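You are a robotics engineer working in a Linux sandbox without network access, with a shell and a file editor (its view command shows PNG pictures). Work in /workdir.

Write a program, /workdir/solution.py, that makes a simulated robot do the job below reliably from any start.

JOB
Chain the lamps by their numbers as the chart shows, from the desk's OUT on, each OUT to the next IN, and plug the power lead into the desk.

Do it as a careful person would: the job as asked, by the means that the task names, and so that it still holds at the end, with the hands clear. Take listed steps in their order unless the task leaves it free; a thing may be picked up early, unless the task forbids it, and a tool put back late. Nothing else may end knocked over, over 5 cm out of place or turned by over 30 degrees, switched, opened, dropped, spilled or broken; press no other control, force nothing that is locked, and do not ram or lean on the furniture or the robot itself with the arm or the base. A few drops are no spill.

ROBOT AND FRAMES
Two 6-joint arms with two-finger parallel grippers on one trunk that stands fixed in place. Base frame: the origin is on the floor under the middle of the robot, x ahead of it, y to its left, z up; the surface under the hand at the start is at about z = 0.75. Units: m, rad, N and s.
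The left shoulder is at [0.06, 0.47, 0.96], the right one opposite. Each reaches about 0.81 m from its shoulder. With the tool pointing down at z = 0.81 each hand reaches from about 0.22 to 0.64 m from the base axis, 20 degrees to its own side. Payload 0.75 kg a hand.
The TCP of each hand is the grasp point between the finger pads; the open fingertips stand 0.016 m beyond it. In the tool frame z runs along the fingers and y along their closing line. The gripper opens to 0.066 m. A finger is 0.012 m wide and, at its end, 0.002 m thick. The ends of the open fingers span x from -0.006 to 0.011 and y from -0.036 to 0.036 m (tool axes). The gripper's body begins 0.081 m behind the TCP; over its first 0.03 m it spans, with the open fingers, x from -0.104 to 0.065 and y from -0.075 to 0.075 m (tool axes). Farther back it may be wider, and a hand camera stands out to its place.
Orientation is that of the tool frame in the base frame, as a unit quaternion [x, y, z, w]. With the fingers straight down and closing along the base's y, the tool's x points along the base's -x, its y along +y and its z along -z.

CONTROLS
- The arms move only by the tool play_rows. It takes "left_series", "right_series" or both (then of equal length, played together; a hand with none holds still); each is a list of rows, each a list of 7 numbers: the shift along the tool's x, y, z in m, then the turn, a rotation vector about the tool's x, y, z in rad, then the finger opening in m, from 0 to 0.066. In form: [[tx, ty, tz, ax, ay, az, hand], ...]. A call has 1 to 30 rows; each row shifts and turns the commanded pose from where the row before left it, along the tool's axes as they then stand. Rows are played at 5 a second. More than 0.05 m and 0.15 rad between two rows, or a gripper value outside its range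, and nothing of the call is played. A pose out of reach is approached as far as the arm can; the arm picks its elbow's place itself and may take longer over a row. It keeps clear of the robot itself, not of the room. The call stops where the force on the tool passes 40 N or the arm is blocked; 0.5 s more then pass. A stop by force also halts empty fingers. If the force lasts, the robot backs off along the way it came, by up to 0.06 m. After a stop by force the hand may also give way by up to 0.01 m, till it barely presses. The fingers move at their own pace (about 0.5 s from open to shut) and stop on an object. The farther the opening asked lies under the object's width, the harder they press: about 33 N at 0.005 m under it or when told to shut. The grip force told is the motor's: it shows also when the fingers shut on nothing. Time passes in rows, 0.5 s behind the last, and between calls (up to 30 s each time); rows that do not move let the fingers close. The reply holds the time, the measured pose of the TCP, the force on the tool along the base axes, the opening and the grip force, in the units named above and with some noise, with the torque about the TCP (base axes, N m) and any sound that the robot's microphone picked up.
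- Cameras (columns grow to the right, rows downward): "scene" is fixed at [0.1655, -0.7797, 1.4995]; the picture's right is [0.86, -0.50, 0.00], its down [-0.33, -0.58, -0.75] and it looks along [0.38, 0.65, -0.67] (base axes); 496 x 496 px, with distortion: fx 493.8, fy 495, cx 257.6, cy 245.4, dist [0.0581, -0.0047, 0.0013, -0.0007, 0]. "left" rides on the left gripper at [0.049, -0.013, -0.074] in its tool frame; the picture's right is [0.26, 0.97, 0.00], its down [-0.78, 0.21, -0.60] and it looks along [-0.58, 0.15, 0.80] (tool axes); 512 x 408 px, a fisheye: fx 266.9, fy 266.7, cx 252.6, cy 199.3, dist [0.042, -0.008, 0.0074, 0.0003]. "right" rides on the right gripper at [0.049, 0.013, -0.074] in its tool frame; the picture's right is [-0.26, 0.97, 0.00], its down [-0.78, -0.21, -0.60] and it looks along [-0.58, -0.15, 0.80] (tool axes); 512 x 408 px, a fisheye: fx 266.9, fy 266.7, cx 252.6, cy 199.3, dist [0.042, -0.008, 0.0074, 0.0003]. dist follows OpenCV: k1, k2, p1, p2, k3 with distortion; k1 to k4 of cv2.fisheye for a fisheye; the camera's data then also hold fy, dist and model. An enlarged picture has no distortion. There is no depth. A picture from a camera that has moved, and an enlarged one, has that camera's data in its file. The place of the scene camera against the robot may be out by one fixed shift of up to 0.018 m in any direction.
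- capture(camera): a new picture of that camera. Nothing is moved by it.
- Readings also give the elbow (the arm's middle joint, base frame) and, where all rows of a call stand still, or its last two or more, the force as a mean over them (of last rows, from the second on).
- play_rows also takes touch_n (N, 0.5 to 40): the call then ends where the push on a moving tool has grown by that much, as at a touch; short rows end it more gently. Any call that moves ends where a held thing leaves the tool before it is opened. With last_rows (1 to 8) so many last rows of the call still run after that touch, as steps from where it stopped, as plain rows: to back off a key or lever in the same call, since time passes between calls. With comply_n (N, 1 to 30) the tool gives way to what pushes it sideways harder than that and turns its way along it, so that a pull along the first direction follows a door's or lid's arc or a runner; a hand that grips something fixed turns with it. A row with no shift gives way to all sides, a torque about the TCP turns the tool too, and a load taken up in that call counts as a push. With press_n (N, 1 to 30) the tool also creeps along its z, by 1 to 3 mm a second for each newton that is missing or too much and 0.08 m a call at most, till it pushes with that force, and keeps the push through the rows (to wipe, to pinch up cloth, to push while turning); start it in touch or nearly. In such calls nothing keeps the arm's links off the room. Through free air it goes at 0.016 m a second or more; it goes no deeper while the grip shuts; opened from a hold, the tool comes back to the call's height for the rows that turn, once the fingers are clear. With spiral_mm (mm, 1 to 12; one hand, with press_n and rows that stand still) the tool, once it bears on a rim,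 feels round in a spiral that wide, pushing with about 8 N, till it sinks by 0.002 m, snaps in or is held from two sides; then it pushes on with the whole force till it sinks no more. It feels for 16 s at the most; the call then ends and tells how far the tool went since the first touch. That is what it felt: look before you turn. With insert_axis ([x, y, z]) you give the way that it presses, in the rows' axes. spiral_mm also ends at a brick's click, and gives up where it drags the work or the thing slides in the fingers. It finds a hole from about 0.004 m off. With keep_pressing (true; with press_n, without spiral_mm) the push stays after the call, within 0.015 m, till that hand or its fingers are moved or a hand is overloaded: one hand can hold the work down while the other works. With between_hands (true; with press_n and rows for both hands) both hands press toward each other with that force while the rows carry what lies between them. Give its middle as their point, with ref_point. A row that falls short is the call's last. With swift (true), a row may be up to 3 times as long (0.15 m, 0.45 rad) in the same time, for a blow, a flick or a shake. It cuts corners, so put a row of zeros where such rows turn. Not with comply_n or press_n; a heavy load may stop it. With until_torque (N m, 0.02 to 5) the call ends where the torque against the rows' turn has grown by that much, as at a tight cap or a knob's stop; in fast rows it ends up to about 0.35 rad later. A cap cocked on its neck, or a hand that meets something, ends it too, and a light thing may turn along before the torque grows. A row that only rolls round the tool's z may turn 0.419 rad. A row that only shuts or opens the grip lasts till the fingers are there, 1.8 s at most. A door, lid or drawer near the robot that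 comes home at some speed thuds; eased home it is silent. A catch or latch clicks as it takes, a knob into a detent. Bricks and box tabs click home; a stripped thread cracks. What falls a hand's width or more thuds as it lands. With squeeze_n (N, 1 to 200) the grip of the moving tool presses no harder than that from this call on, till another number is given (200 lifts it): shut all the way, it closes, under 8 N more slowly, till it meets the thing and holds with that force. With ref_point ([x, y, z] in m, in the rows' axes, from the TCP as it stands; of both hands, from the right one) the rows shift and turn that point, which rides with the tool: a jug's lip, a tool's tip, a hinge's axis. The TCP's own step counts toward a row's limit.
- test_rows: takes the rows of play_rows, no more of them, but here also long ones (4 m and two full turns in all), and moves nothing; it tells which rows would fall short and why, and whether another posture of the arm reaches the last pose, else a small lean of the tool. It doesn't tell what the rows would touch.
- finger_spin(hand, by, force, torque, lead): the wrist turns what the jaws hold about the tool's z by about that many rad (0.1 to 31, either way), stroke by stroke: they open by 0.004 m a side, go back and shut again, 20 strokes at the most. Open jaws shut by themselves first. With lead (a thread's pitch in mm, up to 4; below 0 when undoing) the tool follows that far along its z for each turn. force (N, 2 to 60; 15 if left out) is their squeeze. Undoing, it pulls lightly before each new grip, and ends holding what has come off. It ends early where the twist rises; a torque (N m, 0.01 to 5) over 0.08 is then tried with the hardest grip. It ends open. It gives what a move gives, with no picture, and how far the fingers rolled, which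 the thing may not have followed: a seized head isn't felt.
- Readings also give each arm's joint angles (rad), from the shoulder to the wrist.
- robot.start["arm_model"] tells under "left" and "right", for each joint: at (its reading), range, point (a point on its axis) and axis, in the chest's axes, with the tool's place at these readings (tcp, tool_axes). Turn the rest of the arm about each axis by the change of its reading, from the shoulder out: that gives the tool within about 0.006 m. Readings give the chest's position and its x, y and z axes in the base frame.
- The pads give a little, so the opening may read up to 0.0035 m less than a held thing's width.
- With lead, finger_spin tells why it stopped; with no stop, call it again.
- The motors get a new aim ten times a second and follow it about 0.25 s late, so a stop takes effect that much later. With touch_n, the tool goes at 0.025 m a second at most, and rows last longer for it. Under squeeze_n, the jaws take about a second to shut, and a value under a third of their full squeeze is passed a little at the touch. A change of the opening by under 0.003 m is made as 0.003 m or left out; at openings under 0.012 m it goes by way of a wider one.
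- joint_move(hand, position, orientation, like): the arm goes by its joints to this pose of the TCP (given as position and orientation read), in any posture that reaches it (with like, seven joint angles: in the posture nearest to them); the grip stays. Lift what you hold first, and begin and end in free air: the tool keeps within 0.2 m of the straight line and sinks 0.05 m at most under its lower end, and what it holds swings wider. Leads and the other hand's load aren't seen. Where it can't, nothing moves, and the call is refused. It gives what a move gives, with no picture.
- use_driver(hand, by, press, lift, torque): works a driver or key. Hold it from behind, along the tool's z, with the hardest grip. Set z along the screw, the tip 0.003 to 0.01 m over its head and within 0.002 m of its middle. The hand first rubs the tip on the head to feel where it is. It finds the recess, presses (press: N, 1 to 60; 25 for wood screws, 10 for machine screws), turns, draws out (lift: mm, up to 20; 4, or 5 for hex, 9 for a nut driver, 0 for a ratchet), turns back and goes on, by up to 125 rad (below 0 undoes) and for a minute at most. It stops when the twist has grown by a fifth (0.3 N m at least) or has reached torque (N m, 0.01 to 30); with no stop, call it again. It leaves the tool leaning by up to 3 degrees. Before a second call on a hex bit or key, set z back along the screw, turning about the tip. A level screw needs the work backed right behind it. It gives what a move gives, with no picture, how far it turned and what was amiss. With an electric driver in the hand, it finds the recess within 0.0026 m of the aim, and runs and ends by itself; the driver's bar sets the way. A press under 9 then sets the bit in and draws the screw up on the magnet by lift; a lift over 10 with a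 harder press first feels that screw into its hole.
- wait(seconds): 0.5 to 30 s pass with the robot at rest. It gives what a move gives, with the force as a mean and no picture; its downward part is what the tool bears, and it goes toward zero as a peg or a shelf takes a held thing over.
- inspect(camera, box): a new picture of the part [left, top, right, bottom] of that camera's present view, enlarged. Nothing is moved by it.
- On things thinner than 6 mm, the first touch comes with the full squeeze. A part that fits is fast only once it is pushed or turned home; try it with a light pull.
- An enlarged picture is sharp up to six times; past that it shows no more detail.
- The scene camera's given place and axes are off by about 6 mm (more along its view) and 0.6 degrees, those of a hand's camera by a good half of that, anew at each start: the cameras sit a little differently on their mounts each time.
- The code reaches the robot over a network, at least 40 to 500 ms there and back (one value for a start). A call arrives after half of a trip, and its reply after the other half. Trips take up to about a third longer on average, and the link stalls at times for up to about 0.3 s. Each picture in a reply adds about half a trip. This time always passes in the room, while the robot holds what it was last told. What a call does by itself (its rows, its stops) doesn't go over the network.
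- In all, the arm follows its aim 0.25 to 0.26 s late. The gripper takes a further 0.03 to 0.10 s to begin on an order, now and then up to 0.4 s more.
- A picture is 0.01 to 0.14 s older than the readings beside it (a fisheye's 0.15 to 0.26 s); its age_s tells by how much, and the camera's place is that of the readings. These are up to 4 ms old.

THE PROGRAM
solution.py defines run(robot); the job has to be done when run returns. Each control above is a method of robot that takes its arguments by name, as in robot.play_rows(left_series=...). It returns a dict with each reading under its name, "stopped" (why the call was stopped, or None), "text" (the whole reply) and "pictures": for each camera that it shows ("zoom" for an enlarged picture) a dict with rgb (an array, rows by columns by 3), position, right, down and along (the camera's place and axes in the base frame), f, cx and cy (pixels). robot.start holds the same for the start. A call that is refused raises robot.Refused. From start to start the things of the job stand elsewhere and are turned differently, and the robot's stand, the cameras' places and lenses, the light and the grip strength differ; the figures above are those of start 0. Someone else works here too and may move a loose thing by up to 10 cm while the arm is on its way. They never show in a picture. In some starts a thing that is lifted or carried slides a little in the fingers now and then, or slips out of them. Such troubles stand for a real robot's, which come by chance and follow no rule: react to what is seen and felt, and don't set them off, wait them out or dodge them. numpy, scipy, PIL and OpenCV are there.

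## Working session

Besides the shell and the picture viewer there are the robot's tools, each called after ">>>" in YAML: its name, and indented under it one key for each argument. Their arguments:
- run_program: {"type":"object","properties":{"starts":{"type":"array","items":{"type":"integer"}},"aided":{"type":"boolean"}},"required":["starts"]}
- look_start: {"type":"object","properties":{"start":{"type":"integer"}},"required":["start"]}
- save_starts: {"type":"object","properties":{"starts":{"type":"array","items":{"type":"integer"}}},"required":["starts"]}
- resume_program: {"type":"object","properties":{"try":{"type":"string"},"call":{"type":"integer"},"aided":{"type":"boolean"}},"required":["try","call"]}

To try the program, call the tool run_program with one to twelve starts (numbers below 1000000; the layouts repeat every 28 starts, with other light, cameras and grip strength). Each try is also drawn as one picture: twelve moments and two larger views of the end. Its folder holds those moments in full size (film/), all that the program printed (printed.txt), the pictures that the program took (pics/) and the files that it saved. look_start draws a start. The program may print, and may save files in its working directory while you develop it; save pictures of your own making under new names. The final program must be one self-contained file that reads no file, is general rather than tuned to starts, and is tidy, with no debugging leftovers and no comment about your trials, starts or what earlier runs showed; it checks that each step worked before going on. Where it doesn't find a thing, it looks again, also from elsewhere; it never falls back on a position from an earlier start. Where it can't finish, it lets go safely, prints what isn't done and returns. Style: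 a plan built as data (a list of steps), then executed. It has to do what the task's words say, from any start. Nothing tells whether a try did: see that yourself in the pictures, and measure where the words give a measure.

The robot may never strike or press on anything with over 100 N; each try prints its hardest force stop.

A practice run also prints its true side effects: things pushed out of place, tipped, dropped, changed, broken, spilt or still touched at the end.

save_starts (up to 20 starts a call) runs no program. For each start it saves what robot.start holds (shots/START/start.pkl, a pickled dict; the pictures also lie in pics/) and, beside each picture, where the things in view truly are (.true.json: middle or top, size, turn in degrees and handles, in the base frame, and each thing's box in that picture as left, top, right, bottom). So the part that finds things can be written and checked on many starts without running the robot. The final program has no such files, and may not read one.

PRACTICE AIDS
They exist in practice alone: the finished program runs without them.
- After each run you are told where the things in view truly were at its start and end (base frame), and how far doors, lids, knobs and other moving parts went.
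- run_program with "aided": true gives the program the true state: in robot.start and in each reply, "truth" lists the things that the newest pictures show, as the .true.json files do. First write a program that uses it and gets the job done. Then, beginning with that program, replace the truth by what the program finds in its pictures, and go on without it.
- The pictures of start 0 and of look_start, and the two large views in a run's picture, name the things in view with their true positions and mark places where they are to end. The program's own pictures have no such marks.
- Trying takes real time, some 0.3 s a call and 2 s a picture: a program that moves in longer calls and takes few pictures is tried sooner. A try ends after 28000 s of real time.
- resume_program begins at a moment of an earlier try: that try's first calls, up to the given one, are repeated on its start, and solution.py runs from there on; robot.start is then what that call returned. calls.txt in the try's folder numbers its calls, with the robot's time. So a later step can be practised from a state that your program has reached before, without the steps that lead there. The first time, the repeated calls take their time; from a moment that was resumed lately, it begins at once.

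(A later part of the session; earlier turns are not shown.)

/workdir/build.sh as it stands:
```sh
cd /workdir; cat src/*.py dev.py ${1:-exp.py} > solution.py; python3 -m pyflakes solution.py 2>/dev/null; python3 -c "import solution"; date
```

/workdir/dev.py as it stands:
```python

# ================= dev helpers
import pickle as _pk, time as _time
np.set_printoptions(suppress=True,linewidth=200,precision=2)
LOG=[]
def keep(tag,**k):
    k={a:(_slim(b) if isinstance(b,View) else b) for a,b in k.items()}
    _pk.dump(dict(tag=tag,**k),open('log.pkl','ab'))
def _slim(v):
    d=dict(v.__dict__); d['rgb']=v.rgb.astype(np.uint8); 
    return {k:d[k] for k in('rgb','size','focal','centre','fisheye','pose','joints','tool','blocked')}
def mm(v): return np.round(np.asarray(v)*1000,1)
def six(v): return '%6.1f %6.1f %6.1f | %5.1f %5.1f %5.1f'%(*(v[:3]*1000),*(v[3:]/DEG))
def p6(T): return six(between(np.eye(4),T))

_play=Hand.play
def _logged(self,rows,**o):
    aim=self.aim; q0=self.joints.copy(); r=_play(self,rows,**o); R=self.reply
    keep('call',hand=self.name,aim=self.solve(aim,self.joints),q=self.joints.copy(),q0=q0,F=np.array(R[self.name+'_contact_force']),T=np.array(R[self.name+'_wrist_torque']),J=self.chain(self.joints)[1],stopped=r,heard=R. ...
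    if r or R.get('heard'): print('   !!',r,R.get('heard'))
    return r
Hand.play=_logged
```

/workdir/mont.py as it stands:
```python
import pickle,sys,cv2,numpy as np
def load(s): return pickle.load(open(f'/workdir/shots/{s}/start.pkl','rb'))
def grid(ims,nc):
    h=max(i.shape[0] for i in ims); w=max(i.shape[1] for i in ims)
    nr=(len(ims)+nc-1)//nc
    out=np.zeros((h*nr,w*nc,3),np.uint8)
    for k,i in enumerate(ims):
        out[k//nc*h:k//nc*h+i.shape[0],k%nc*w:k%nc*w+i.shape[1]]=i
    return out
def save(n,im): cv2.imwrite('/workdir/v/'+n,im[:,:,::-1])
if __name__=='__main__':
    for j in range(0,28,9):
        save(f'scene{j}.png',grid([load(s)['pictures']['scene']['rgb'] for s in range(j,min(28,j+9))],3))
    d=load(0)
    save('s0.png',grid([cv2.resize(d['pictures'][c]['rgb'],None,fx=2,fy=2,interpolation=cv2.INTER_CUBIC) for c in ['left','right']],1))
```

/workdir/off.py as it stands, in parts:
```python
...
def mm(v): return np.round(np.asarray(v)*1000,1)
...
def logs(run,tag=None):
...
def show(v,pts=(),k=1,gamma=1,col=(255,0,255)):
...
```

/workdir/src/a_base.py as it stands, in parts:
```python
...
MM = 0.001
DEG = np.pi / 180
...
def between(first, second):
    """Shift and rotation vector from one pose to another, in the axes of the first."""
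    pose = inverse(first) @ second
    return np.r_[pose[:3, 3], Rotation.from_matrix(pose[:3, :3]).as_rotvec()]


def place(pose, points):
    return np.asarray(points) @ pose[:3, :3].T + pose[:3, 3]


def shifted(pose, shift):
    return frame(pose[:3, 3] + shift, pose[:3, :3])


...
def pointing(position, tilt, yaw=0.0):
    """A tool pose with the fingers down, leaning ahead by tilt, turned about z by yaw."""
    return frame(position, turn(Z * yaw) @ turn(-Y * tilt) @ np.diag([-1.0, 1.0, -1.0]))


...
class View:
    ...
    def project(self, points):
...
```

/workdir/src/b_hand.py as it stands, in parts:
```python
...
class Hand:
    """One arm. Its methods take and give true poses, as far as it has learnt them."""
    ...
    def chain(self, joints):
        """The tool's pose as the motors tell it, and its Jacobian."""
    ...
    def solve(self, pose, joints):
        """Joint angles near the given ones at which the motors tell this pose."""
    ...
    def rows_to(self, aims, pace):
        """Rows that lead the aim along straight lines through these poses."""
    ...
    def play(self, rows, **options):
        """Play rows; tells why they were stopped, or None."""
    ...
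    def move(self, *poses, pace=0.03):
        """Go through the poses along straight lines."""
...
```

>>> run_program:
  starts: [0]

```text
start 0: the program ran to its end; ended at 181 s after 142 calls; force stops 1, the hardest at 40 N; side effects: none; picture: runs/012_start0/film.png
truly, at the start (base frame, m): yellow lead middle [0.295, 0.181, 0.753]; yellow plug middle [0.401, 0.199, 0.757], turned -96.0 degrees; yellow plug middle [0.395, 0.143, 0.757], turned -96.0 degrees; red lead middle [0.35, -0.025, 0.753]; red plug middle [0.457, -0.016, 0.757], turned -101.0 degrees; red plug middle [0.447, -0.071, 0.757], turned -101.0 degrees; white lead middle [0.276, -0.152, 0.753]; white plug middle [0.375, -0.113, 0.757], turned -83.0 degrees; white plug middle [0.382, -0.168, 0.757], turned -83.0 degrees; blue lead middle [0.244, -0.232, 0.753]; blue plug middle [0.351, -0.24, 0.757], turned -110.0 degrees; blue plug middle [0.332, -0.293, 0.757], turned -110.0 degrees; orange lead middle [0.303, -0.431, 0.753]; orange plug middle [0.399, -0.384, 0.757], turned -79.0 degrees; orange plug middle [0.41, -0.439, 0.757], turned -79.0 degrees; power lead middle [0.402, 0.298, 0.755]
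truly, at the end (base frame, m): yellow lead middle [0.386, 0.125, 0.757]; yellow plug middle [0.496, 0.155, 0.774], turned -91.0 degrees; yellow plug middle [0.482, 0.079, 0.757], turned -96.0 degrees; red lead middle [0.386, -0.092, 0.756]; red plug middle [0.473, 0.016, 0.757], turned -50.0 degrees; red plug middle [0.479, -0.184, 0.757], turned -115.0 degrees; white lead middle [0.276, -0.152, 0.753]; white plug middle [0.375, -0.113, 0.757], turned -84.0 degrees; white plug middle [0.382, -0.168, 0.757], turned -83.0 degrees; blue lead middle [0.244, -0.232, 0.753]; blue plug middle [0.351, -0.24, 0.757], turned -110.0 degrees; blue plug middle [0.332, -0.293, 0.757], turned -110.0 degrees; orange lead middle [0.303, -0.431, 0.753]; orange plug middle [0.399, -0.384, 0.757], turned -79.0 degrees; orange plug middle [0.41, -0.439, 0.757], turned -79.0 degrees; power lead middle [0.402, 0.298, 0.755]
]
        moved [-21.6  13.7 -31.7  54.8  -2.  -84.2] miss [ -2.4  21.4 -19.    6.5  19.9  -9.1]
  glide12   -24.8    0.0   -0.4 |   0.0   0.1  -0.3 [-5.8 -4.9  2.1] lag [-3.2 18.1 -9.5  1.2 10.6 -8.9]
        moved [-12.4  32.8 -40.7  23.3  23.7 -31.8] miss [-0.3 -2.   2.4 -2.  -2.2 -2.7]
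  glide7    -19.8    0.6   -0.6 |   0.1  -0.0  -0.0 [-4.6 -4.6  3. ] lag [ -3.6  15.7  -7.8   2.7   7.  -11.6]
        moved [ -8.3   8.4 -15.5   9.1  -1.8 -21. ] miss [-0.3 -2.4  1.7  1.5  1.3 -2.8]
  glide3    -16.6   -1.3   -0.3 |  -0.4   0.1  -0.0 [-5.6 -4.6  3.2] lag [-4.2 15.7 -8.1  0.9  6.9 -7.9]
        moved [ -6.3   4.1 -11.1  13.3   9.7 -23.5] miss [-0.6 -0.  -0.4 -1.8 -7.   3.8]
  glide-1   -11.6    0.1    0.3 |   0.1   0.3  -0.0 [-5.6 -4.4  3. ] lag [ -1.4  16.1  -4.6 -16.6  -0.5   9.6]
        moved [ -9.5   7.  -17.2  23.7  -3.8 -27.8] miss [  2.8   0.4   3.5 -17.5  -0.4  17.5]
  glide-4   -10.3    0.6   -0.3 |   0.1   0.3   0.2 [-7.4 -5.6  3.2] lag [ -4.2  17.2  -9.3 -17.3   7.3  10. ]
        moved [-1.9  3.9 -5.5  3.4 -0.6 -9. ] miss [ -0.2   1.5  -1.1 -13.2   1.6  13.9]
  glide-7   -10.2    1.2   -1.7 |   0.0   0.5   0.4 [-10.5  -6.    3.6] lag [ -8.8  17.8 -16.2 -14.4  11.2   5. ]
        moved [-0.3  4.4 -3.4  4.8 -1.3 -8.2] miss [ -4.6   2.1  -8.  -10.3   4.4   9.4]
  push3      -9.2    1.4   -1.1 |  -0.5   0.2   0.9 [-8.3  0.2  2.8] lag [-26.9  11.5 -10.  -30.8   2.4  13. ]
  push6      -8.9    1.1   -1.2 |  -1.1  -0.2   1.4 [-16.6  -3.    5.4] lag [-51.   10.  -18.2 -34.4  -3.5   3. ]
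  push10     -8.6    1.0   -1.4 |  -1.8  -0.4   2.7 [-26.7  -4.9   7.1] lag [-78.4   8.2 -27.2 -55.3  -5.2  15.4]
  push14     -8.0    0.5   -1.8 |  -2.6  -0.8   3.6 [-35.5  -6.9   9.1] lag [-107.3    4.6  -35.   -67.2  -11.4   15.3]
   !! stopped in row 5 (right hand): the force on the tool passed its limit at 40 N (the readings are from after the stop); the commanded pose is now the measured one None
  push18     -5.9    1.3   -1.2 |  -3.6  -1.5   5.2 [ 0.7  1.2 -1.4] lag [0. 0. 0. 0. 0. 0.]
  relax      -6.1    1.0   -1.4 |  -3.7  -1.4   5.2 [ 0.6  3.  -0.7] lag [-1.   1.7 -0.7 -2.8  2.3 -3.7]
  relax      -6.8   -0.6   -2.0 |  -4.2  -1.2   5.2 [-0.4 -1.3  0. ] lag [-1.7  1.1 -1.2 -6.2 -4.   2. ]
open t=177.0 pose  471.3 -177.1  785.0 |  -4.3  -0.5   6.0 F [-2.1 -2.3  0.1] gap 31.9 None
  tip   -6.7   -0.7   -2.0 |  -4.2  -1.2   5.2
away t=178.5 pose  455.6 -180.6  820.1 |  -4.8   0.0   6.2 F [ 6.1  4.9 -5.1] gap 31.9 None
 -10.8    3.4   -2.5 |  -1.5   0.6   7.0
```

```bash
cd /workdir && tail -n +9 runs/012_start0/printed.txt | cut -c1-170
```

```text
False  483.9 -461.4  750.0 |   0.0   0.0   0.5
[('yellow', ' 394.2  141.2  758.4 |  -0.2   2.9  -8.3'), ('yellow', ' 400.0  198.4  758.3 |   0.3   2.9  -4.8')]
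hover  400.9  200.0  756.9 |   1.2   1.1  -5.4 0.8958333333333334    0.9    1.7   -1.4 |   1.0  -1.7  -0.6
down t=47.0 pose  382.1  202.0  770.4 |  -0.5   0.1  -5.5 F [-2.1  2.2  3.8] gap 34.0 None
   miss    0.3    0.2   -1.3 |   0.5   0.1  -0.2
at  401.6  200.4  757.4 |   1.7   0.2  -5.2 0.9583333333333334
shut t=48.8 pose  381.9  201.7  770.2 |  -0.4   0.1  -5.5 F [-3.1  4.2  4.9] gap 15.8 None
lift t=50.2 pose  383.5  196.9  798.1 |  -1.4  -0.1  -5.9 F [ 4.4 -5.5 -6.5] gap 15.8 None
held    0.9    0.5    0.1 |   0.7   0.5   0.6 0.9473684210526315
pre t=52.2 pose  435.3  155.9  786.7 |  -1.0  -0.1  -0.2 F [-4.4  5.8  2.7] gap 15.8 None
held    1.2    0.8   -0.0 |   1.1   0.4   1.1 0.8947368421052632
socket    1.8    1.6    0.3 |  -0.1   0.1   0.0 1.0 0.2
  glide18   -31.8   -2.2   -0.0 |  -0.1   0.3   0.0 [-4.9  5.4  2.4] lag [ -5.4   4.2   3.4 -16.2 -10.1  10.9]
        moved [-19.8  13.8 -28.9  25.4  -8.6 -52.2] miss [ -2.9  -2.1   6.9 -16.7  -3.6  12.9]
  glide12   -24.0   -0.1   -0.1 |   0.0  -0.2  -0.4 [-3.5  3.3  3.1] lag [ -3.4   3.6   2.4 -13.6  -4.3  12.2]
        moved [-15.5   7.7 -10.8  -9.5  -8.4 -13.8] miss [ 2.1 -0.6 -1.   7.4  5.7  1.3]
  glide7    -22.3    0.9   -1.5 |  -0.2   0.2   0.2 [-4.9  5.7  2.6] lag [-3.9  5.5 -6.5 -7.6  8.7  3.1]
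        moved [ -6.    5.2  -7.9  18.9   0.7 -10.7] miss [-0.6  1.9 -8.9  1.   6.  -9.1]
  glide3    -15.1    0.5   -0.9 |  -0.1   0.3   0.2 [-5.2  5.   2.9] lag [ -0.3   2.6  -1.4 -22.2   2.1  15. ]
        moved [-11.   11.1 -26.8  25.8   7.6 -38. ] miss [  3.7  -2.9   5.  -14.7  -0.6  11.9]
  glide-1   -11.8    0.7    0.4 |   0.1  -0.2  -0.4 [-4.9  3.8  3.3] lag [  1.6   5.2  -6.9 -19.2   3.7  15.3]
        moved [ -5.3   0.1  -1.4 -12.5  -6.3  -4.8] miss [ 1.9  2.9 -5.5  8.   6.   0.4]
  glide-4   -10.6    0.1    0.6 |  -0.1   0.1   0.0 [-9.3  7.1  4.5] lag [ -2.1   6.9  -6.8 -24.1   2.2  13.6]
        moved [ -1.2   3.3 -10.   17.6   6.8 -11.1] miss [-1.8  4.4 -5.3 -1.8  0.1 -1.3]
  glide-7   -10.0    0.3    0.5 |   0.0   0.4   0.3 [-13.1   8.8   7. ] lag [ -5.6   9.4  -9.7 -31.7  -3.9  13.9]
        moved [ -1.5   2.4  -7.1  15.4   6.4 -13. ] miss [-5.3  6.9 -8.2 -9.5 -5.2 -1.1]
  push3      -6.3    0.8    0.5 |   0.7  -0.5  -0.7 [-10.2   3.8   3.9] lag [-22.6  -0.4  -4.8 -25.8  -2.5  12.9]
  push6      -3.4    0.6    0.4 |   1.3  -0.8  -1.5 [-16.3   4.9   3.1] lag [-47.8  -1.4 -12.3 -36.7  -4.8  14.2]
   !! None snap
  push10      0.8    0.5    0.7 |   1.4  -1.2  -1.6 [-28.6   8.8   7. ] lag [-77.7  -5.1 -16.3 -55.3  -7.4   5.5]
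  relax       0.4   -0.6    0.6 |   1.3  -1.3  -1.3 [-0.1 -0.1 -2. ] lag [ -1.6 -12.8   6.2 -15.7  -3.   -0.7]
  relax       0.3   -0.5    0.6 |   1.4  -1.3  -1.2 [-0.3  0.7 -2.6] lag [  1.2 -12.3   7.1 -24.4  -4.8  14.7]
open t=71.8 pose  479.1  156.1  787.7 |   0.3  -2.1  -2.3 F [ 2.8 -3.2 -1.8] gap 31.8 None
  tip    2.0   -0.9    1.9 |   1.5  -1.8  -1.5
away t=73.3 pose  463.9  156.6  829.0 |   0.3  -2.2  -2.6 F [ 6.7 -6.2 -4.1] gap 31.8 None
   2.6    0.0    1.4 |   0.4   1.9  -2.3
[('yellow', ' 442.9  116.4  757.6 |  -0.6  -0.3  -4.6')]
hover  444.1  118.1  756.8 |   0.6   0.3  -4.1 0.9375    1.1    1.9   -0.8 |   1.2   0.7   0.5
down t=80.8 pose  426.5  119.0  771.6 |   0.2  -0.2  -4.4 F [-4.1  4.6  3.9] gap 33.8 None
   miss   -1.5   -0.4   -1.8 |   0.0  -0.2   0.4
at  444.2  118.7  757.6 |   2.3  -0.7  -3.4 1.0
shut t=82.4 pose  426.8  118.9  771.5 |   0.2  -0.2  -4.4 F [-4.5  5.3  4.2] gap 15.8 None
lift t=83.7 pose  427.3  119.0  798.4 |   0.4  -0.2  -4.3 F [ 0.4 -1.2 -5.4] gap 15.8 None
held   -0.9    0.4   -1.2 |  -0.3   0.3   0.4 1.0
pre t=85.6 pose  439.4   78.4  789.1 |   0.2  -0.5  -0.3 F [-3.5  7.4  3. ] gap 15.8 None
held   -0.6    0.6   -1.3 |  -0.0   0.5   0.7 0.9090909090909091
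socket    2.2    2.0   -0.0 |   0.1   0.0  -0.2 1.0 0.171875
  glide18   -29.6   -1.9    1.9 |  -0.2  -0.3   0.2 [-5.4  6.9  2.2] lag [ -1.6   1.3   6.2 -18.8  -7.6   9.1]
        moved [-17.1  14.2 -26.9   6.4  -4.4 -25.9] miss [-1.3 -1.2  7.7  3.5 -2.7 -5.8]
  glide12   -24.6    2.1    1.2 |   0.0  -0.3   0.0 [-3.6  4.7  3.5] lag [-0.   7.6 -4.2 -7.6 -0.8  0.5]
        moved [-12.8   2.1  -1.5   1.5  -4.1 -16.9] miss [  1.6   6.3 -10.4  11.1   3.9  -8.7]
  glide7    -20.9    0.5    0.2 |   0.5  -0.0  -0.1 [-5.7  8.4  3. ] lag [-2.6  7.8 -4.2 -5.1 -1.1  2.1]
        moved [ -4.1  14.2 -27.   16.4  13.4 -26.8] miss [-2.6  0.3 -0.1  2.6 -7.2  1.6]
  glide3    -15.8    0.5   -1.9 |   0.1   0.3   0.1 [-6.9  7.7  2.8] lag [ -0.9   3.4  -0.5 -11.7  -9.6   6.8]
        moved [-10.7  11.4 -17.5  15.6  -3.6 -16.4] miss [ 1.7 -4.5  3.8 -6.7 -1.5  4.7]
  glide-1   -12.2   -0.8   -0.2 |   0.1   0.2   0.0 [-9.8  8.7  6.1] lag [ -1.8  -0.9   5.8 -19.9  -8.2  12.7]
        moved [ -3.3   4.4 -15.9   6.8   7.3 -13.1] miss [-0.9 -2.7  6.3 -6.4 -5.4  5.8]
  glide-4   -11.9   -0.9    0.0 |   0.1   0.2   0.0 [-11.7  12.2   7.2] lag [ -6.2   5.   -3.3 -18.9 -13.9   4.2]
        moved [-0.3  0.3 -1.5  1.   0.8 -1.5] miss [-5.3  2.1 -2.8 -2.5 -4.4 -2.6]
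  glide-7   -11.7   -0.9    0.1 |  -0.2   0.4   0.4 [-16.3  15.9  10.9] lag [ -9.   10.7 -11.4 -19.2 -12.4  -4.4]
        moved [-1.9  0.1 -2.6  9.8  0.5 -1.4] miss [ -8.1   7.3 -10.9  -7.4  -3.  -11.2]
  relax     -12.0   -1.1    0.2 |  -0.1   0.5   0.5 [-3.   2.6  3.1] lag [  0.9 -10.4   7.7 -18.   -7.7  12.3]
  relax     -12.0   -1.1    0.3 |  -0.1   0.7   0.5 [-1.9  2.7  1.2] lag [  2.1 -10.7   8.  -18.4  -7.4  13.1]
open t=98.8 pose  468.8   79.0  788.2 |   0.1  -0.1  -0.3 F [ 2.5 -2.4 -1.1] gap 31.8 None
  tip  -11.3   -1.0    0.8 |   0.0   0.4   0.4
away t=100.5 pose  453.6   78.7  828.3 |   0.2   0.0  -0.3 F [ 6.4 -8.8 -5.3] gap 31.8 None
  -9.4    1.4    6.7 |   0.2  -0.5   0.3
[('red', ' 446.8  -71.5  757.7 |   0.7   0.1  -9.6'), ('red', ' 449.9  -15.2  757.4 |   1.5  -0.3 -10.7')]
hover  459.2  -16.3  756.8 |  -0.2  -1.3 -10.5 0.8541666666666666    9.4    0.6   -0.7 |  -1.5  -1.1   0.2
down t=115.2 pose  443.9  -13.3  769.7 |   0.1  -0.4 -10.5 F [-0.9 -1.2  2.5] gap 34.0 None
   miss   -2.4    0.2    0.8 |  -0.1  -0.4   0.0
at  460.3  -16.7  756.7 |   0.2  -0.3 -10.1 0.8958333333333334
shut t=116.8 pose  443.8  -13.7  769.3 |  -0.1  -0.3 -10.5 F [-3.9 -7.6  3.9] gap 15.8 None
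lift t=118.2 pose  443.9  -13.8  792.4 |  -0.1  -0.3 -10.6 F [ 6.1 11.  -6.4] gap 15.8 None
held   -1.5   -0.3    0.1 |   0.2   0.6   0.2 0.85
pre t=120.0 pose  439.0   20.4  784.6 |  -0.4  -0.7  -0.5 F [ -6.9 -11.5   2. ] gap 15.8 None
held   -1.5   -0.5    0.3 |  -0.0  -0.1  -0.4 1.0
socket    0.0    0.0    0.0 |   0.0   0.0   0.0 0.0 0.0
  glide18   -29.7   -0.7   -1.2 |  -0.3  -0.0  -0.1 [ -8.2 -11.9   1.8] lag [-1.1 -0.7  6.3  1.6 -6.5  0.4]
        moved [-18.2  21.8 -50.4  30.5   8.5 -57.5] miss [ 1.4 -7.   9.8  1.1 -6.7  2.4]
  glide12   -25.3   -0.8   -0.9 |  -0.4   0.1   0.1 [-6.3 -9.6  2.4] lag [ -1.   -3.    8.9   0.2 -12.4   5.5]
        moved [ -7.6  10.2 -22.8   9.2   7.7 -20.7] miss [ 0.1 -2.3  2.6 -1.4 -5.6  5.1]
  glide7    -20.6    1.1    0.8 |   0.1   0.0   0.0 [ -6.1 -10.8   2.7] lag [ -2.3  -2.8  11.7  -1.8 -14.1   6.5]
        moved [ -6.1  10.5 -26.5   6.4   3.8 -11.1] miss [-1.3  0.2  2.8 -2.  -1.5  1. ]
  glide3    -15.6   -0.4   -0.6 |   0.3   0.1  -0.2 [ -7.7 -13.    1.4] lag [-0.6 -1.3  7.1 -3.3 -8.5  2.9]
        moved [ -8.9   9.5 -14.6   4.1  -0.2  -7.7] miss [ 1.7  1.5 -4.6 -1.4  5.6 -3.6]
  glide-1   -11.7    1.1    0.7 |   0.3  -0.4   0.4 [ -8.1 -13.1   2.1] lag [-1.2  5.1 -6.2  3.2  2.1 -0. ]
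        moved [ -3.6   4.6 -10.7  -4.5  -4.8 -12.3] miss [ -0.6   6.4 -13.3   6.6  16.1  -3. ]
  glide-4   -10.2    3.4    0.2 |   0.3  -0.1   0.5 [-10.2 -12.8   2.5] lag [-4.3 -3.5 11.1 -4.1 -8.5  6.3]
        moved [ -1.3  17.5 -35.4  11.1  16.5 -15.9] miss [-3.7 -2.1  4.  -0.8  5.5  3.4]
  glide-7   -10.1    4.4   -0.5 |   0.2  -0.0   0.6 [-10.5 -13.8   3.2] lag [-8.8 -1.3  5.3 -4.5 -7.8  2.8]
        moved [  0.1   7.1 -12.9   4.1   5.5  -6.2] miss [-8.1  0.  -1.7 -1.2  6.2 -0.1]
  push3      -9.8    4.6   -1.2 |  -0.5  -1.1   1.5 [-1.2  7.8  1.5] lag [-45.2  -7.6   3.2 -24.5  -6.3   5.6]
  push6      -9.1    3.5   -1.4 |  -1.8  -1.9   2.1 [-20.6 -10.8   0.8] lag [-84.6 -14.    4.9 -44.8 -22.   10.1]
   !! stopped in row 10 (right hand): the arm was blocked; the commanded pose is now the measured one None
  push10     -9.3    4.0   -3.6 |  -3.1  -3.0   2.9 [-2.  -4.  -0.7] lag [0. 0. 0. 0. 0. 0.]
  relax      -9.8    5.7   -4.8 |  -2.8  -2.9   3.3 [ 9.  13.9 -4.2] lag [  2.  -15.8  11.1  -7.   -6.6   5.4]
  relax      -9.6    6.8   -6.8 |  -2.4  -3.1   3.7 [ 9.2 14.1 -4.4] lag [  1.9 -14.7   3.6  -0.8   0.6  -0.2]
open t=140.7 pose  468.7   29.5  778.0 |  -2.4  -3.0   4.3 F [ 8.3 13.1 -4.9] gap 31.8 None
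  tip   -9.8    6.9   -6.9 |  -2.4  -3.1   3.7
away t=142.4 pose  453.1   29.6  819.4 |  -2.0  -3.5   4.5 F [ 7.6 11.8 -4.5] gap 31.8 None
 -12.2   -7.6    0.7 |   0.3   3.6   4.4
[('red', ' 447.6  -72.2  757.5 |   1.5  -0.2 -12.6')]
hover  451.2  -73.3  755.0 |  -2.4  -0.8 -13.5 0.9791666666666666    3.7   -0.3   -2.5 |  -3.8  -1.0  -0.8
down t=150.2 pose  433.2  -67.7  770.9 |   1.0  -0.3 -13.1 F [-3.8 -5.2  2.3] gap 33.8 None
   miss   -1.0    1.2   -3.4 |  -1.1  -0.1   0.2
at  451.5  -72.9  756.5 |  -0.3  -0.6 -12.3 0.875
shut t=151.8 pose  434.1  -65.9  771.1 |   1.4  -0.4 -12.8 F [-2.1 -4.1  2.3] gap 15.8 None
lift t=153.2 pose  435.3  -61.9  801.1 |   2.7  -0.6 -12.5 F [ 5.6  8.6 -5.5] gap 15.8 None
held    0.3   -0.4   -1.3 |   0.1   0.1  -0.0 0.9473684210526315
pre t=155.4 pose  435.2 -174.8  793.7 |   1.3  -0.3   0.7 F [-4.8 -4.3  2.8] gap 15.8 None
held    0.2   -0.6   -1.0 |  -0.0  -0.7  -0.6 0.95
socket    0.1    0.6   -0.0 |  -0.0   0.0  -0.0 1.0 0.0390625
  glide18   -33.6    2.5    5.7 |   1.2  -0.4   0.5 [-5.  -4.6  2.6] lag [ -3.   20.1 -11.9   3.2   5.8  -6.2]
        moved [-21.6  13.7 -31.7  54.8  -2.  -84.2] miss [ -2.4  21.4 -19.    6.5  19.9  -9.1]
  glide12   -24.8    0.0   -0.4 |   0.0   0.1  -0.3 [-5.8 -4.9  2.1] lag [-3.2 18.1 -9.5  1.2 10.6 -8.9]
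        moved [-12.4  32.8 -40.7  23.3  23.7 -31.8] miss [-0.3 -2.   2.4 -2.  -2.2 -2.7]
  glide7    -19.8    0.6   -0.6 |   0.1  -0.0  -0.0 [-4.6 -4.6  3. ] lag [ -3.6  15.7  -7.8   2.7   7.  -11.6]
        moved [ -8.3   8.4 -15.5   9.1  -1.8 -21. ] miss [-0.3 -2.4  1.7  1.5  1.3 -2.8]
  glide3    -16.6   -1.3   -0.3 |  -0.4   0.1  -0.0 [-5.6 -4.6  3.2] lag [-4.2 15.7 -8.1  0.9  6.9 -7.9]
        moved [ -6.3   4.1 -11.1  13.3   9.7 -23.5] miss [-0.6 -0.  -0.4 -1.8 -7.   3.8]
  glide-1   -11.6    0.1    0.3 |   0.1   0.3  -0.0 [-5.6 -4.4  3. ] lag [ -1.4  16.1  -4.6 -16.6  -0.5   9.6]
        moved [ -9.5   7.  -17.2  23.7  -3.8 -27.8] miss [  2.8   0.4   3.5 -17.5  -0.4  17.5]
  glide-4   -10.3    0.6   -0.3 |   0.1   0.3   0.2 [-7.4 -5.6  3.2] lag [ -4.2  17.2  -9.3 -17.3   7.3  10. ]
        moved [-1.9  3.9 -5.5  3.4 -0.6 -9. ] miss [ -0.2   1.5  -1.1 -13.2   1.6  13.9]
  glide-7   -10.2    1.2   -1.7 |   0.0   0.5   0.4 [-10.5  -6.    3.6] lag [ -8.8  17.8 -16.2 -14.4  11.2   5. ]
        moved [-0.3  4.4 -3.4  4.8 -1.3 -8.2] miss [ -4.6   2.1  -8.  -10.3   4.4   9.4]
  push3      -9.2    1.4   -1.1 |  -0.5   0.2   0.9 [-8.3  0.2  2.8] lag [-26.9  11.5 -10.  -30.8   2.4  13. ]
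  push6      -8.9    1.1   -1.2 |  -1.1  -0.2   1.4 [-16.6  -3.    5.4] lag [-51.   10.  -18.2 -34.4  -3.5   3. ]
  push10     -8.6    1.0   -1.4 |  -1.8  -0.4   2.7 [-26.7  -4.9   7.1] lag [-78.4   8.2 -27.2 -55.3  -5.2  15.4]
  push14     -8.0    0.5   -1.8 |  -2.6  -0.8   3.6 [-35.5  -6.9   9.1] lag [-107.3    4.6  -35.   -67.2  -11.4   15.3]
   !! stopped in row 5 (right hand): the force on the tool passed its limit at 40 N (the readings are from after the stop); the commanded pose is now the measured one Non
  push18     -5.9    1.3   -1.2 |  -3.6  -1.5   5.2 [ 0.7  1.2 -1.4] lag [0. 0. 0. 0. 0. 0.]
  relax      -6.1    1.0   -1.4 |  -3.7  -1.4   5.2 [ 0.6  3.  -0.7] lag [-1.   1.7 -0.7 -2.8  2.3 -3.7]
  relax      -6.8   -0.6   -2.0 |  -4.2  -1.2   5.2 [-0.4 -1.3  0. ] lag [-1.7  1.1 -1.2 -6.2 -4.   2. ]
open t=177.0 pose  471.3 -177.1  785.0 |  -4.3  -0.5   6.0 F [-2.1 -2.3  0.1] gap 31.9 None
  tip   -6.7   -0.7   -2.0 |  -4.2  -1.2   5.2
away t=178.5 pose  455.6 -180.6  820.1 |  -4.8   0.0   6.2 F [ 6.1  4.9 -5.1] gap 31.9 None
 -10.8    3.4   -2.5 |  -1.5   0.6   7.0
```

```bash
cd /workdir && cat > t6.py <<'EOF'
from off import *
L=logs('012_start0','pre')
ims=[]
for e in L:
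    v=e['view']; v.blocked=None
    im=show(v,[],gamma=.5,k=2)
    for side in(1,-1):
        for up in (0,10,20,30,40,50,60):
            for (x,col) in((9.2+.23*up,(255,0,0)),(-1.1-.19*up,(0,255,0))):
                u=v.project(place(v.tool,np.array([x,side*7.9,16-up])*MM))
                cv2.circle(im,tuple(int(a) for a in u*2),3,col,-1)
    ims.append(im)
save('a.png',grid(ims,2))
EOF
python3 t6.py
```

```text
(no output)
```

View /workdir/v/a.png

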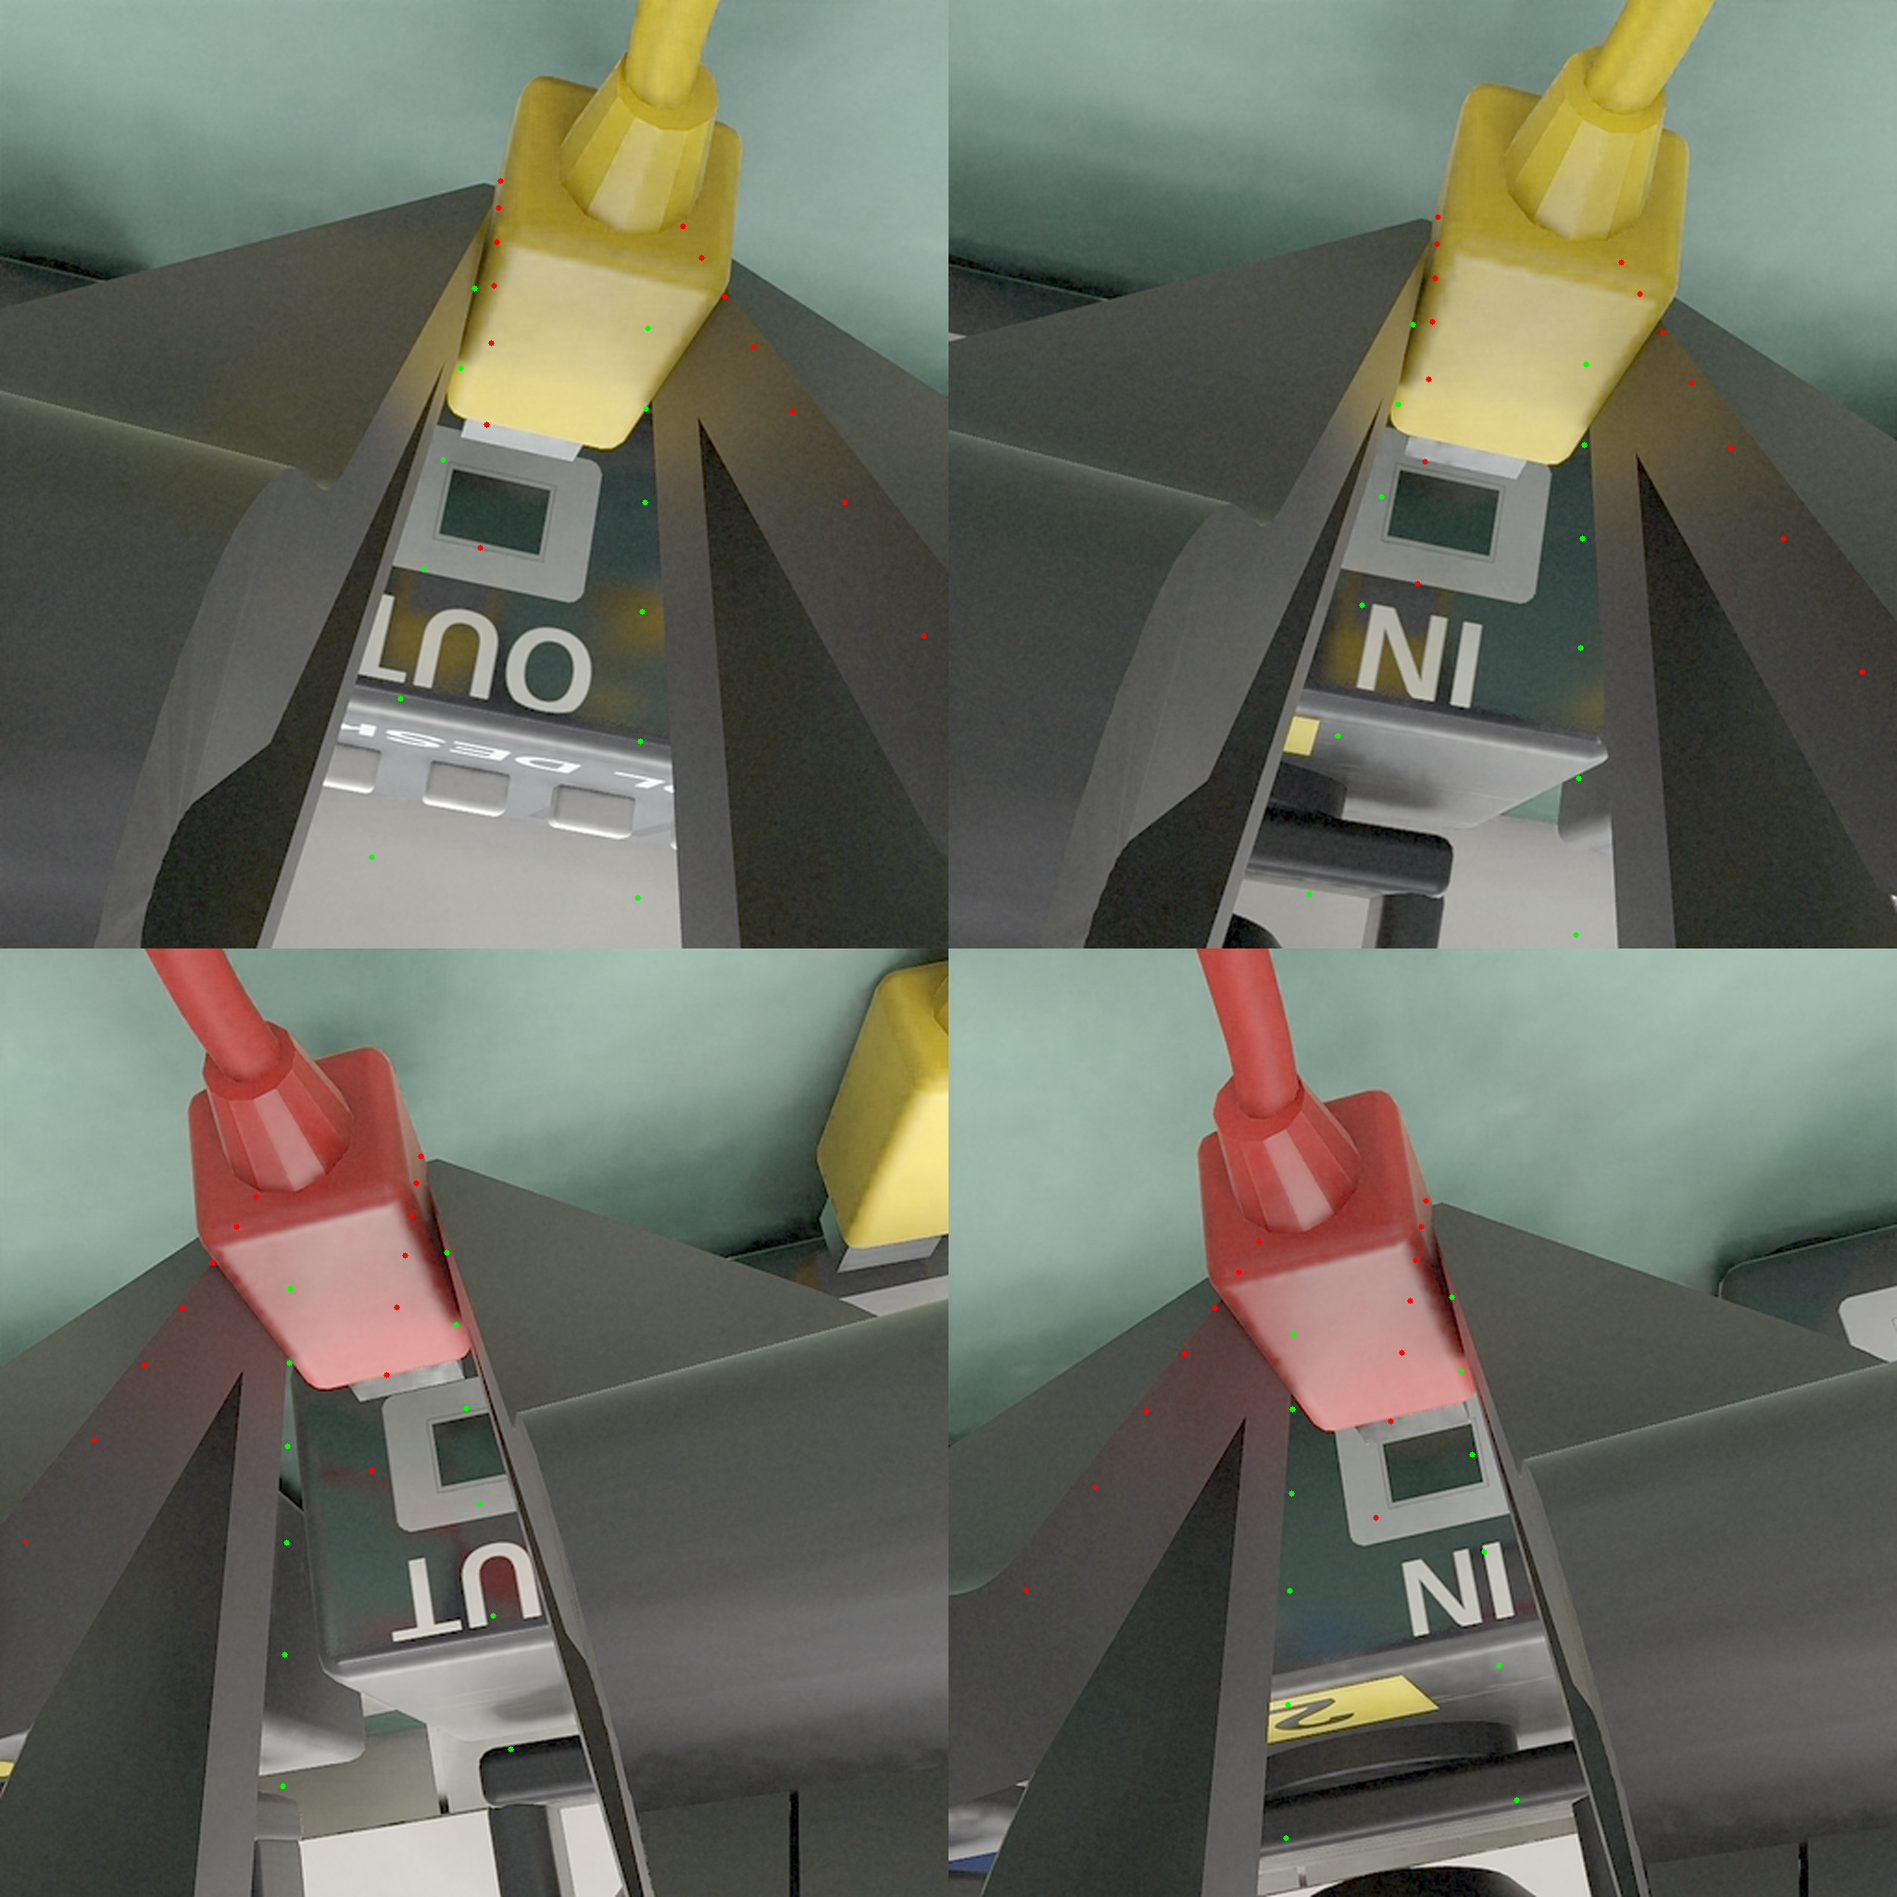

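```bash
cd /workdir && cat > t7.py <<'EOF'
from off import *
L=logs('012_start0','call')
for hand in('left','right'):
    C=[e for e in L if e['hand']==hand and not e['stopped']]
    lag=np.array([e['aim']-e['q'] for e in C]); tau=np.array([-e['J'].T@np.r_[e['F'],e['T']] for e in C])
    print(hand,len(C))
    for j in range(6):
        A=np.c_[lag[:,j],np.ones(len(C))]; k=np.linalg.lstsq(A,tau[:,j],rcond=None)[0]; r=tau[:,j]-A@k
        A2=np.c_[tau[:,j],np.ones(len(C))]; k2=np.linalg.lstsq(A2,lag[:,j],rcond=None)[0]; r2=lag[:,j]-A2@k2
        print(j,'K %.1f (%.1f) b %.2f rms %.2f  lag rms %.1f  tau range'%(k[0],1/k2[0],k[1],r.std(),r2.std()*1e3),np.percentile(tau[:,j],[5,25,50,75,95]))
    if hand=='left':
        for e,l,t in list(zip(C,lag,tau))[8:48]: print('%6.1f'%e['clock'],e['n'],'moved',np.round((e['q']-e['q0'])*1e3),'lag',mm(l),'tau',t)
EOF
python3 t7.py
```

```text
left 47
0 K 62.0 (87.8) b 0.08 rms 0.56  lag rms 7.6  tau range [-1.36 -0.19  0.05  0.44  0.93]
1 K 50.5 (172.3) b -0.03 rms 0.84  lag rms 9.0  tau range [-1.45 -0.87  0.09  0.64  1.35]
2 K 173.6 (368.4) b -1.22 rms 1.58  lag rms 6.3  tau range [-4.22 -2.82 -1.73 -0.35  2.14]
3 K 23.7 (46.6) b 0.17 rms 0.26  lag rms 7.8  tau range [-0.66 -0.27 -0.13  0.05  0.17]
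4 K 42.0 (667.5) b -0.66 rms 1.16  lag rms 6.9  tau range [-2.27 -1.57 -0.99  0.05  1.41]
5 K 0.4 (98.8) b -0.02 rms 0.05  lag rms 8.4  tau range [-0.1  -0.06 -0.01  0.02  0.07]
  41.6 10 moved [ 439.  799. -744.  -12.  -37.  443.] lag [ 0.7  5.7 -9.3 -5.1  2.4  5.3] tau [-0.13 -0.66 -2.81  0.06 -1.74  0.02]
  44.6 7 moved [  157.   -75.   786. -1094.  -886.  1057.] lag [ 8.9  8.6  1.9  4.1  6.1 -1.9] tau [-0.12  1.34  1.3   0.11  0.05 -0.05]
  47.0 5 moved [ -31.   99.  -31. -182.  -48.  161.] lag [ 2.9 13.  -6.6  3.5  3.9 -6.7] tau [ 0.28  0.96 -0.49 -0.1  -0.52 -0.06]
  48.8 1 moved [ 3.  1. -1.  5.  3. -1.] lag [ 0.8 11.7 -4.8 -0.9  1.  -3.7] tau [ 0.38  1.13 -1.05 -0.06 -0.45  0.04]
  50.2 3 moved [  -1.  -78.   -5.  170.   15. -184.] lag [  0.6 -18.7   8.5   1.7  13.4  -1.3] tau [-0.71 -1.46  1.43  0.17  1.09  0.05]
  52.2 3 moved [ -10.  183. -309.  237.  122. -185.] lag [  3.   10.3  -3.7 -20.8  -2.6  19.4] tau [ 0.71  0.05 -2.11 -0.17 -1.06  0.04]
  54.3 4 moved [-20.  14. -29.  25.  -9. -52.] lag [ -5.4   4.2   3.4 -16.2 -10.1  10.9] tau [ 0.57 -0.13 -2.23 -0.21 -1.15  0.01]
  55.5 2 moved [-16.   8. -11.  -9.  -8. -14.] lag [ -3.4   3.6   2.4 -13.6  -4.3  12.2] tau [ 0.36  0.61 -1.1  -0.18 -0.81 -0.09]
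  56.7 2 moved [ -6.   5.  -8.  19.   1. -11.] lag [-3.9  5.5 -6.5 -7.6  8.7  3.1] tau [ 0.52  0.15 -2.02 -0.13 -0.87  0.07]
  58.0 2 moved [-11.  11. -27.  26.   8. -38.] lag [ -0.3   2.6  -1.4 -22.2   2.1  15. ] tau [ 0.22  0.38 -1.79 -0.13 -0.79  0.05]
  59.4 1 moved [ -5.   0.  -1. -13.  -6.  -5.] lag [  1.6   5.2  -6.9 -19.2   3.7  15.3] tau [ 0.16  0.44 -1.59 -0.26 -0.97 -0.07]
  60.4 1 moved [ -1.   3. -10.  18.   7. -11.] lag [ -2.1   6.9  -6.8 -24.1   2.2  13.6] tau [-0.1   0.4  -3.04 -0.37 -1.36  0.01]
  61.5 1 moved [ -1.   2.  -7.  15.   6. -13.] lag [ -5.6   9.4  -9.7 -31.7  -3.9  13.9] tau [-0.44  0.9  -3.91 -0.63 -1.89 -0.09]
  62.9 3 moved [ -2.   5.  -2. -36.  -3.   9.] lag [-22.6  -0.4  -4.8 -25.8  -2.5  12.9] tau [-1.49  0.1  -2.85 -0.67 -1.04 -0.1 ]
  64.7 5 moved [ -3.   5.  -9.  -4.   1. -17.] lag [-47.8  -1.4 -12.3 -36.7  -4.8  14.2] tau [-2.91 -1.33 -5.16 -1.25 -1.45 -0.13]
  66.7 6 moved [ -5.   7. -11.  -6.   0.  -4.] lag [-77.7  -5.1 -16.3 -55.3  -7.4   5.5] tau [-5.27 -1.16 -8.24 -1.93 -2.13 -0.12]
  69.5 8 moved [ 4.  1. -0. -9.  2. 18.] lag [ -1.6 -12.8   6.2 -15.7  -3.   -0.7] tau [-0.08 -0.96 -0.51 -0.21  0.12 -0.09]
  70.5 1 moved [ 1.  1. -1. -0.  3.  2.] lag [  1.2 -12.3   7.1 -24.4  -4.8  14.7] tau [ 0.19 -1.43 -0.98 -0.28 -0.06 -0.1 ]
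  71.8 1 moved [ -0.  -0.  -0. -16.  -3.   8.] lag [  1.6 -12.1   7.4  -7.9  -2.1   6.4] tau [-0.31 -0.38  0.9   0.01  0.42 -0.05]
  73.3 4 moved [  24. -119.   48.   80.   58.  -79.] lag [  5.6 -20.9   8.  -18.3   5.8  16.7] tau [-0.46 -0.77  2.16  0.21  1.42 -0.01]
  75.5 5 moved [  31.  121. -704.  760.  871. -519.] lag [  4.5   7.4 -15.7  -4.6   8.9   3.9] tau [-0.11 -1.29 -3.32 -0.   -2.33 -0.02]
  78.5 7 moved [  98.  -82.  725. -778. -869.  634.] lag [  4.8  10.2  14.7 -24.3  -9.2  27. ] tau [ 0.12  1.52  1.19  0.19  0.05 -0.03]
  80.8 5 moved [-23.  94. -39. -58. -44.  61.] lag [  1.1   6.9   3.1 -24.7  -7.9  23.6] tau [ 0.35  0.65 -1.49 -0.22 -1.   -0.04]
  82.4 1 moved [-0.  0. -1.  1. -0. -3.] lag [  1.5   6.    4.4 -25.4  -8.   24.7] tau [ 0.31  0.77 -1.6  -0.1  -0.99  0.07]
  83.7 3 moved [  0. -61.  -4.  77.  49. -90.] lag [  1.8 -24.    9.1 -29.7  -8.2  23.9] tau [-0.38 -2.45 -1.02 -0.22  0.26  0.02]
  85.6 3 moved [  43.  132. -222.   68.  119.    7.] lag [  3.3   4.9  -0.3 -18.   -3.   16. ] tau [ 1.39  0.26 -1.96 -0.04 -1.43  0.02]
  87.8 4 moved [-17.  14. -27.   6.  -4. -26.] lag [ -1.6   1.3   6.2 -18.8  -7.6   9.1] tau [ 0.56 -0.31 -2.44 -0.26 -1.43  0.02]
  89.0 2 moved [-13.   2.  -2.   2.  -4. -17.] lag [-0.   7.6 -4.2 -7.6 -0.8  0.5] tau [ 0.61  0.77 -1.17 -0.14 -1.11 -0.07]
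  90.2 2 moved [ -4.  14. -27.  16.  13. -27.] lag [-2.6  7.8 -4.2 -5.1 -1.1  2.1] tau [ 0.96  0.09 -2.45 -0.13 -1.48  0.06]
  91.4 2 moved [-11.  11. -17.  16.  -4. -16.] lag [ -0.9   3.4  -0.5 -11.7  -9.6   6.8] tau [ 0.5  -0.37 -2.88 -0.32 -1.81 -0.  ]
  93.0 2 moved [ -3.   4. -16.   7.   7. -13.] lag [ -1.8  -0.9   5.8 -19.9  -8.2  12.7] tau [-0.32  1.36 -2.41 -0.46 -1.66 -0.08]
  94.0 1 moved [-0.  0. -2.  1.  1. -2.] lag [ -6.2   5.   -3.3 -18.9 -13.9   4.2] tau [ 0.54  1.06 -3.67 -0.41 -2.73 -0.05]
  95.0 1 moved [-2.  0. -3. 10.  0. -1.] lag [ -9.   10.7 -11.4 -19.2 -12.4  -4.4] tau [ 0.19  2.31 -4.35 -0.52 -3.35 -0.07]
  96.7 2 moved [ 1. -0. -1.  4.  2. -4.] lag [  0.9 -10.4   7.7 -18.   -7.7  12.3] tau [-0.14  1.25 -0.21  0.02 -0.39 -0.02]
  97.7 1 moved [-1. -0. -1.  4.  1. -4.] lag [  2.1 -10.7   8.  -18.4  -7.4  13.1] tau [ 0.28  0.31 -0.56  0.04 -0.37  0.01]
  98.8 1 moved [ 0.  0. -1. -6.  1.  3.] lag [  1.8 -11.    8.6 -12.1  -8.3  10.4] tau [ 0.05 -0.1   0.77  0.16  0.41  0.01]
 100.5 4 moved [  25. -103.   41.   40.   63.  -34.] lag [  3.8 -25.4  15.9 -15.2  -4.6  10.5] tau [-1.07 -1.3   2.09  0.13  1.99  0.03]
 102.8 5 moved [-119.  -74. -287.  607.  608. -505.] lag [ -1.8 -14.8 -13.8  -1.2  10.9  -2.9] tau [ 0.05 -1.7  -1.73  0.09 -0.59 -0.01]
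 106.5 12 moved [-543. -960.  960.   16.  -30. -548.] lag [ 12.   -5.3   5.6 -14.8  -3.7  16.5] tau [0.04 0.63 2.46 0.08 1.4  0.02]
right 48
0 K 68.5 (83.6) b 0.04 rms 0.79  lag rms 10.4  tau range [-4.86 -0.96  0.15  0.51  1.3 ]
1 K 27.9 (204.7) b -0.43 rms 0.90  lag rms 12.0  tau range [-1.68 -1.01 -0.38  0.14  1.5 ]
2 K 140.2 (406.3) b -0.84 rms 2.11  lag rms 8.8  tau range [-4.77 -2.83 -1.78  1.08  2.25]
3 K 30.2 (47.4) b 0.02 rms 0.38  lag rms 9.9  tau range [-1.7  -0.27 -0.12  0.11  0.2 ]
4 K 65.8 (669.2) b -0.60 rms 1.56  lag rms 7.5  tau range [-2.71 -1.86 -0.99  0.53  2.59]
5 K -0.8 (-60.9) b -0.01 rms 0.07  lag rms 9.8  tau range [-0.13 -0.04  0.01  0.04  0.06]
```

```bash
cd /workdir && cp exp.py exp_ins.py && cat > exp2.py <<'EOF'
DIGITS=np.zeros((5,108))
def run(robot):
    hands=[Hand(robot,n) for n in('left','right')]
    for h in hands: h.move(pointing((.30,.40*h.side,1.0),0))
    h=hands[0]
    for step,n,rows in((.5,24,1),(1,14,1),(2,10,1),(4,7,1),(4,7,4),(8,4,1)):
        h.move(pointing((.36,.13,.84),30*DEG)); h.move(pointing((.40,.13,.83),30*DEG),pointing((.42,.13,.83),30*DEG),pace=.01)
        print('step',step,'rows',rows)
        a0=h.aim; p0=h.chain(h.joints)[0]
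        for i in range(n):
            h.play(h.rows_to([shifted(h.aim,X*step*MM)],step*MM/rows+1e-6))
            p=h.chain(h.joints)[0]
            print('  %5.1f'%((i+1)*step),mm(p[:3,3]-p0[:3,3]-X*step*MM*(i+1)),np.round(p0[:3,:3]@between(p0,p)[3:]/DEG,2),h.force,mm(h.solve(h.aim,h.joints)-h.joints))
EOF
sh build.sh exp2.py
```

```text
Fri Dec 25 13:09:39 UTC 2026
```

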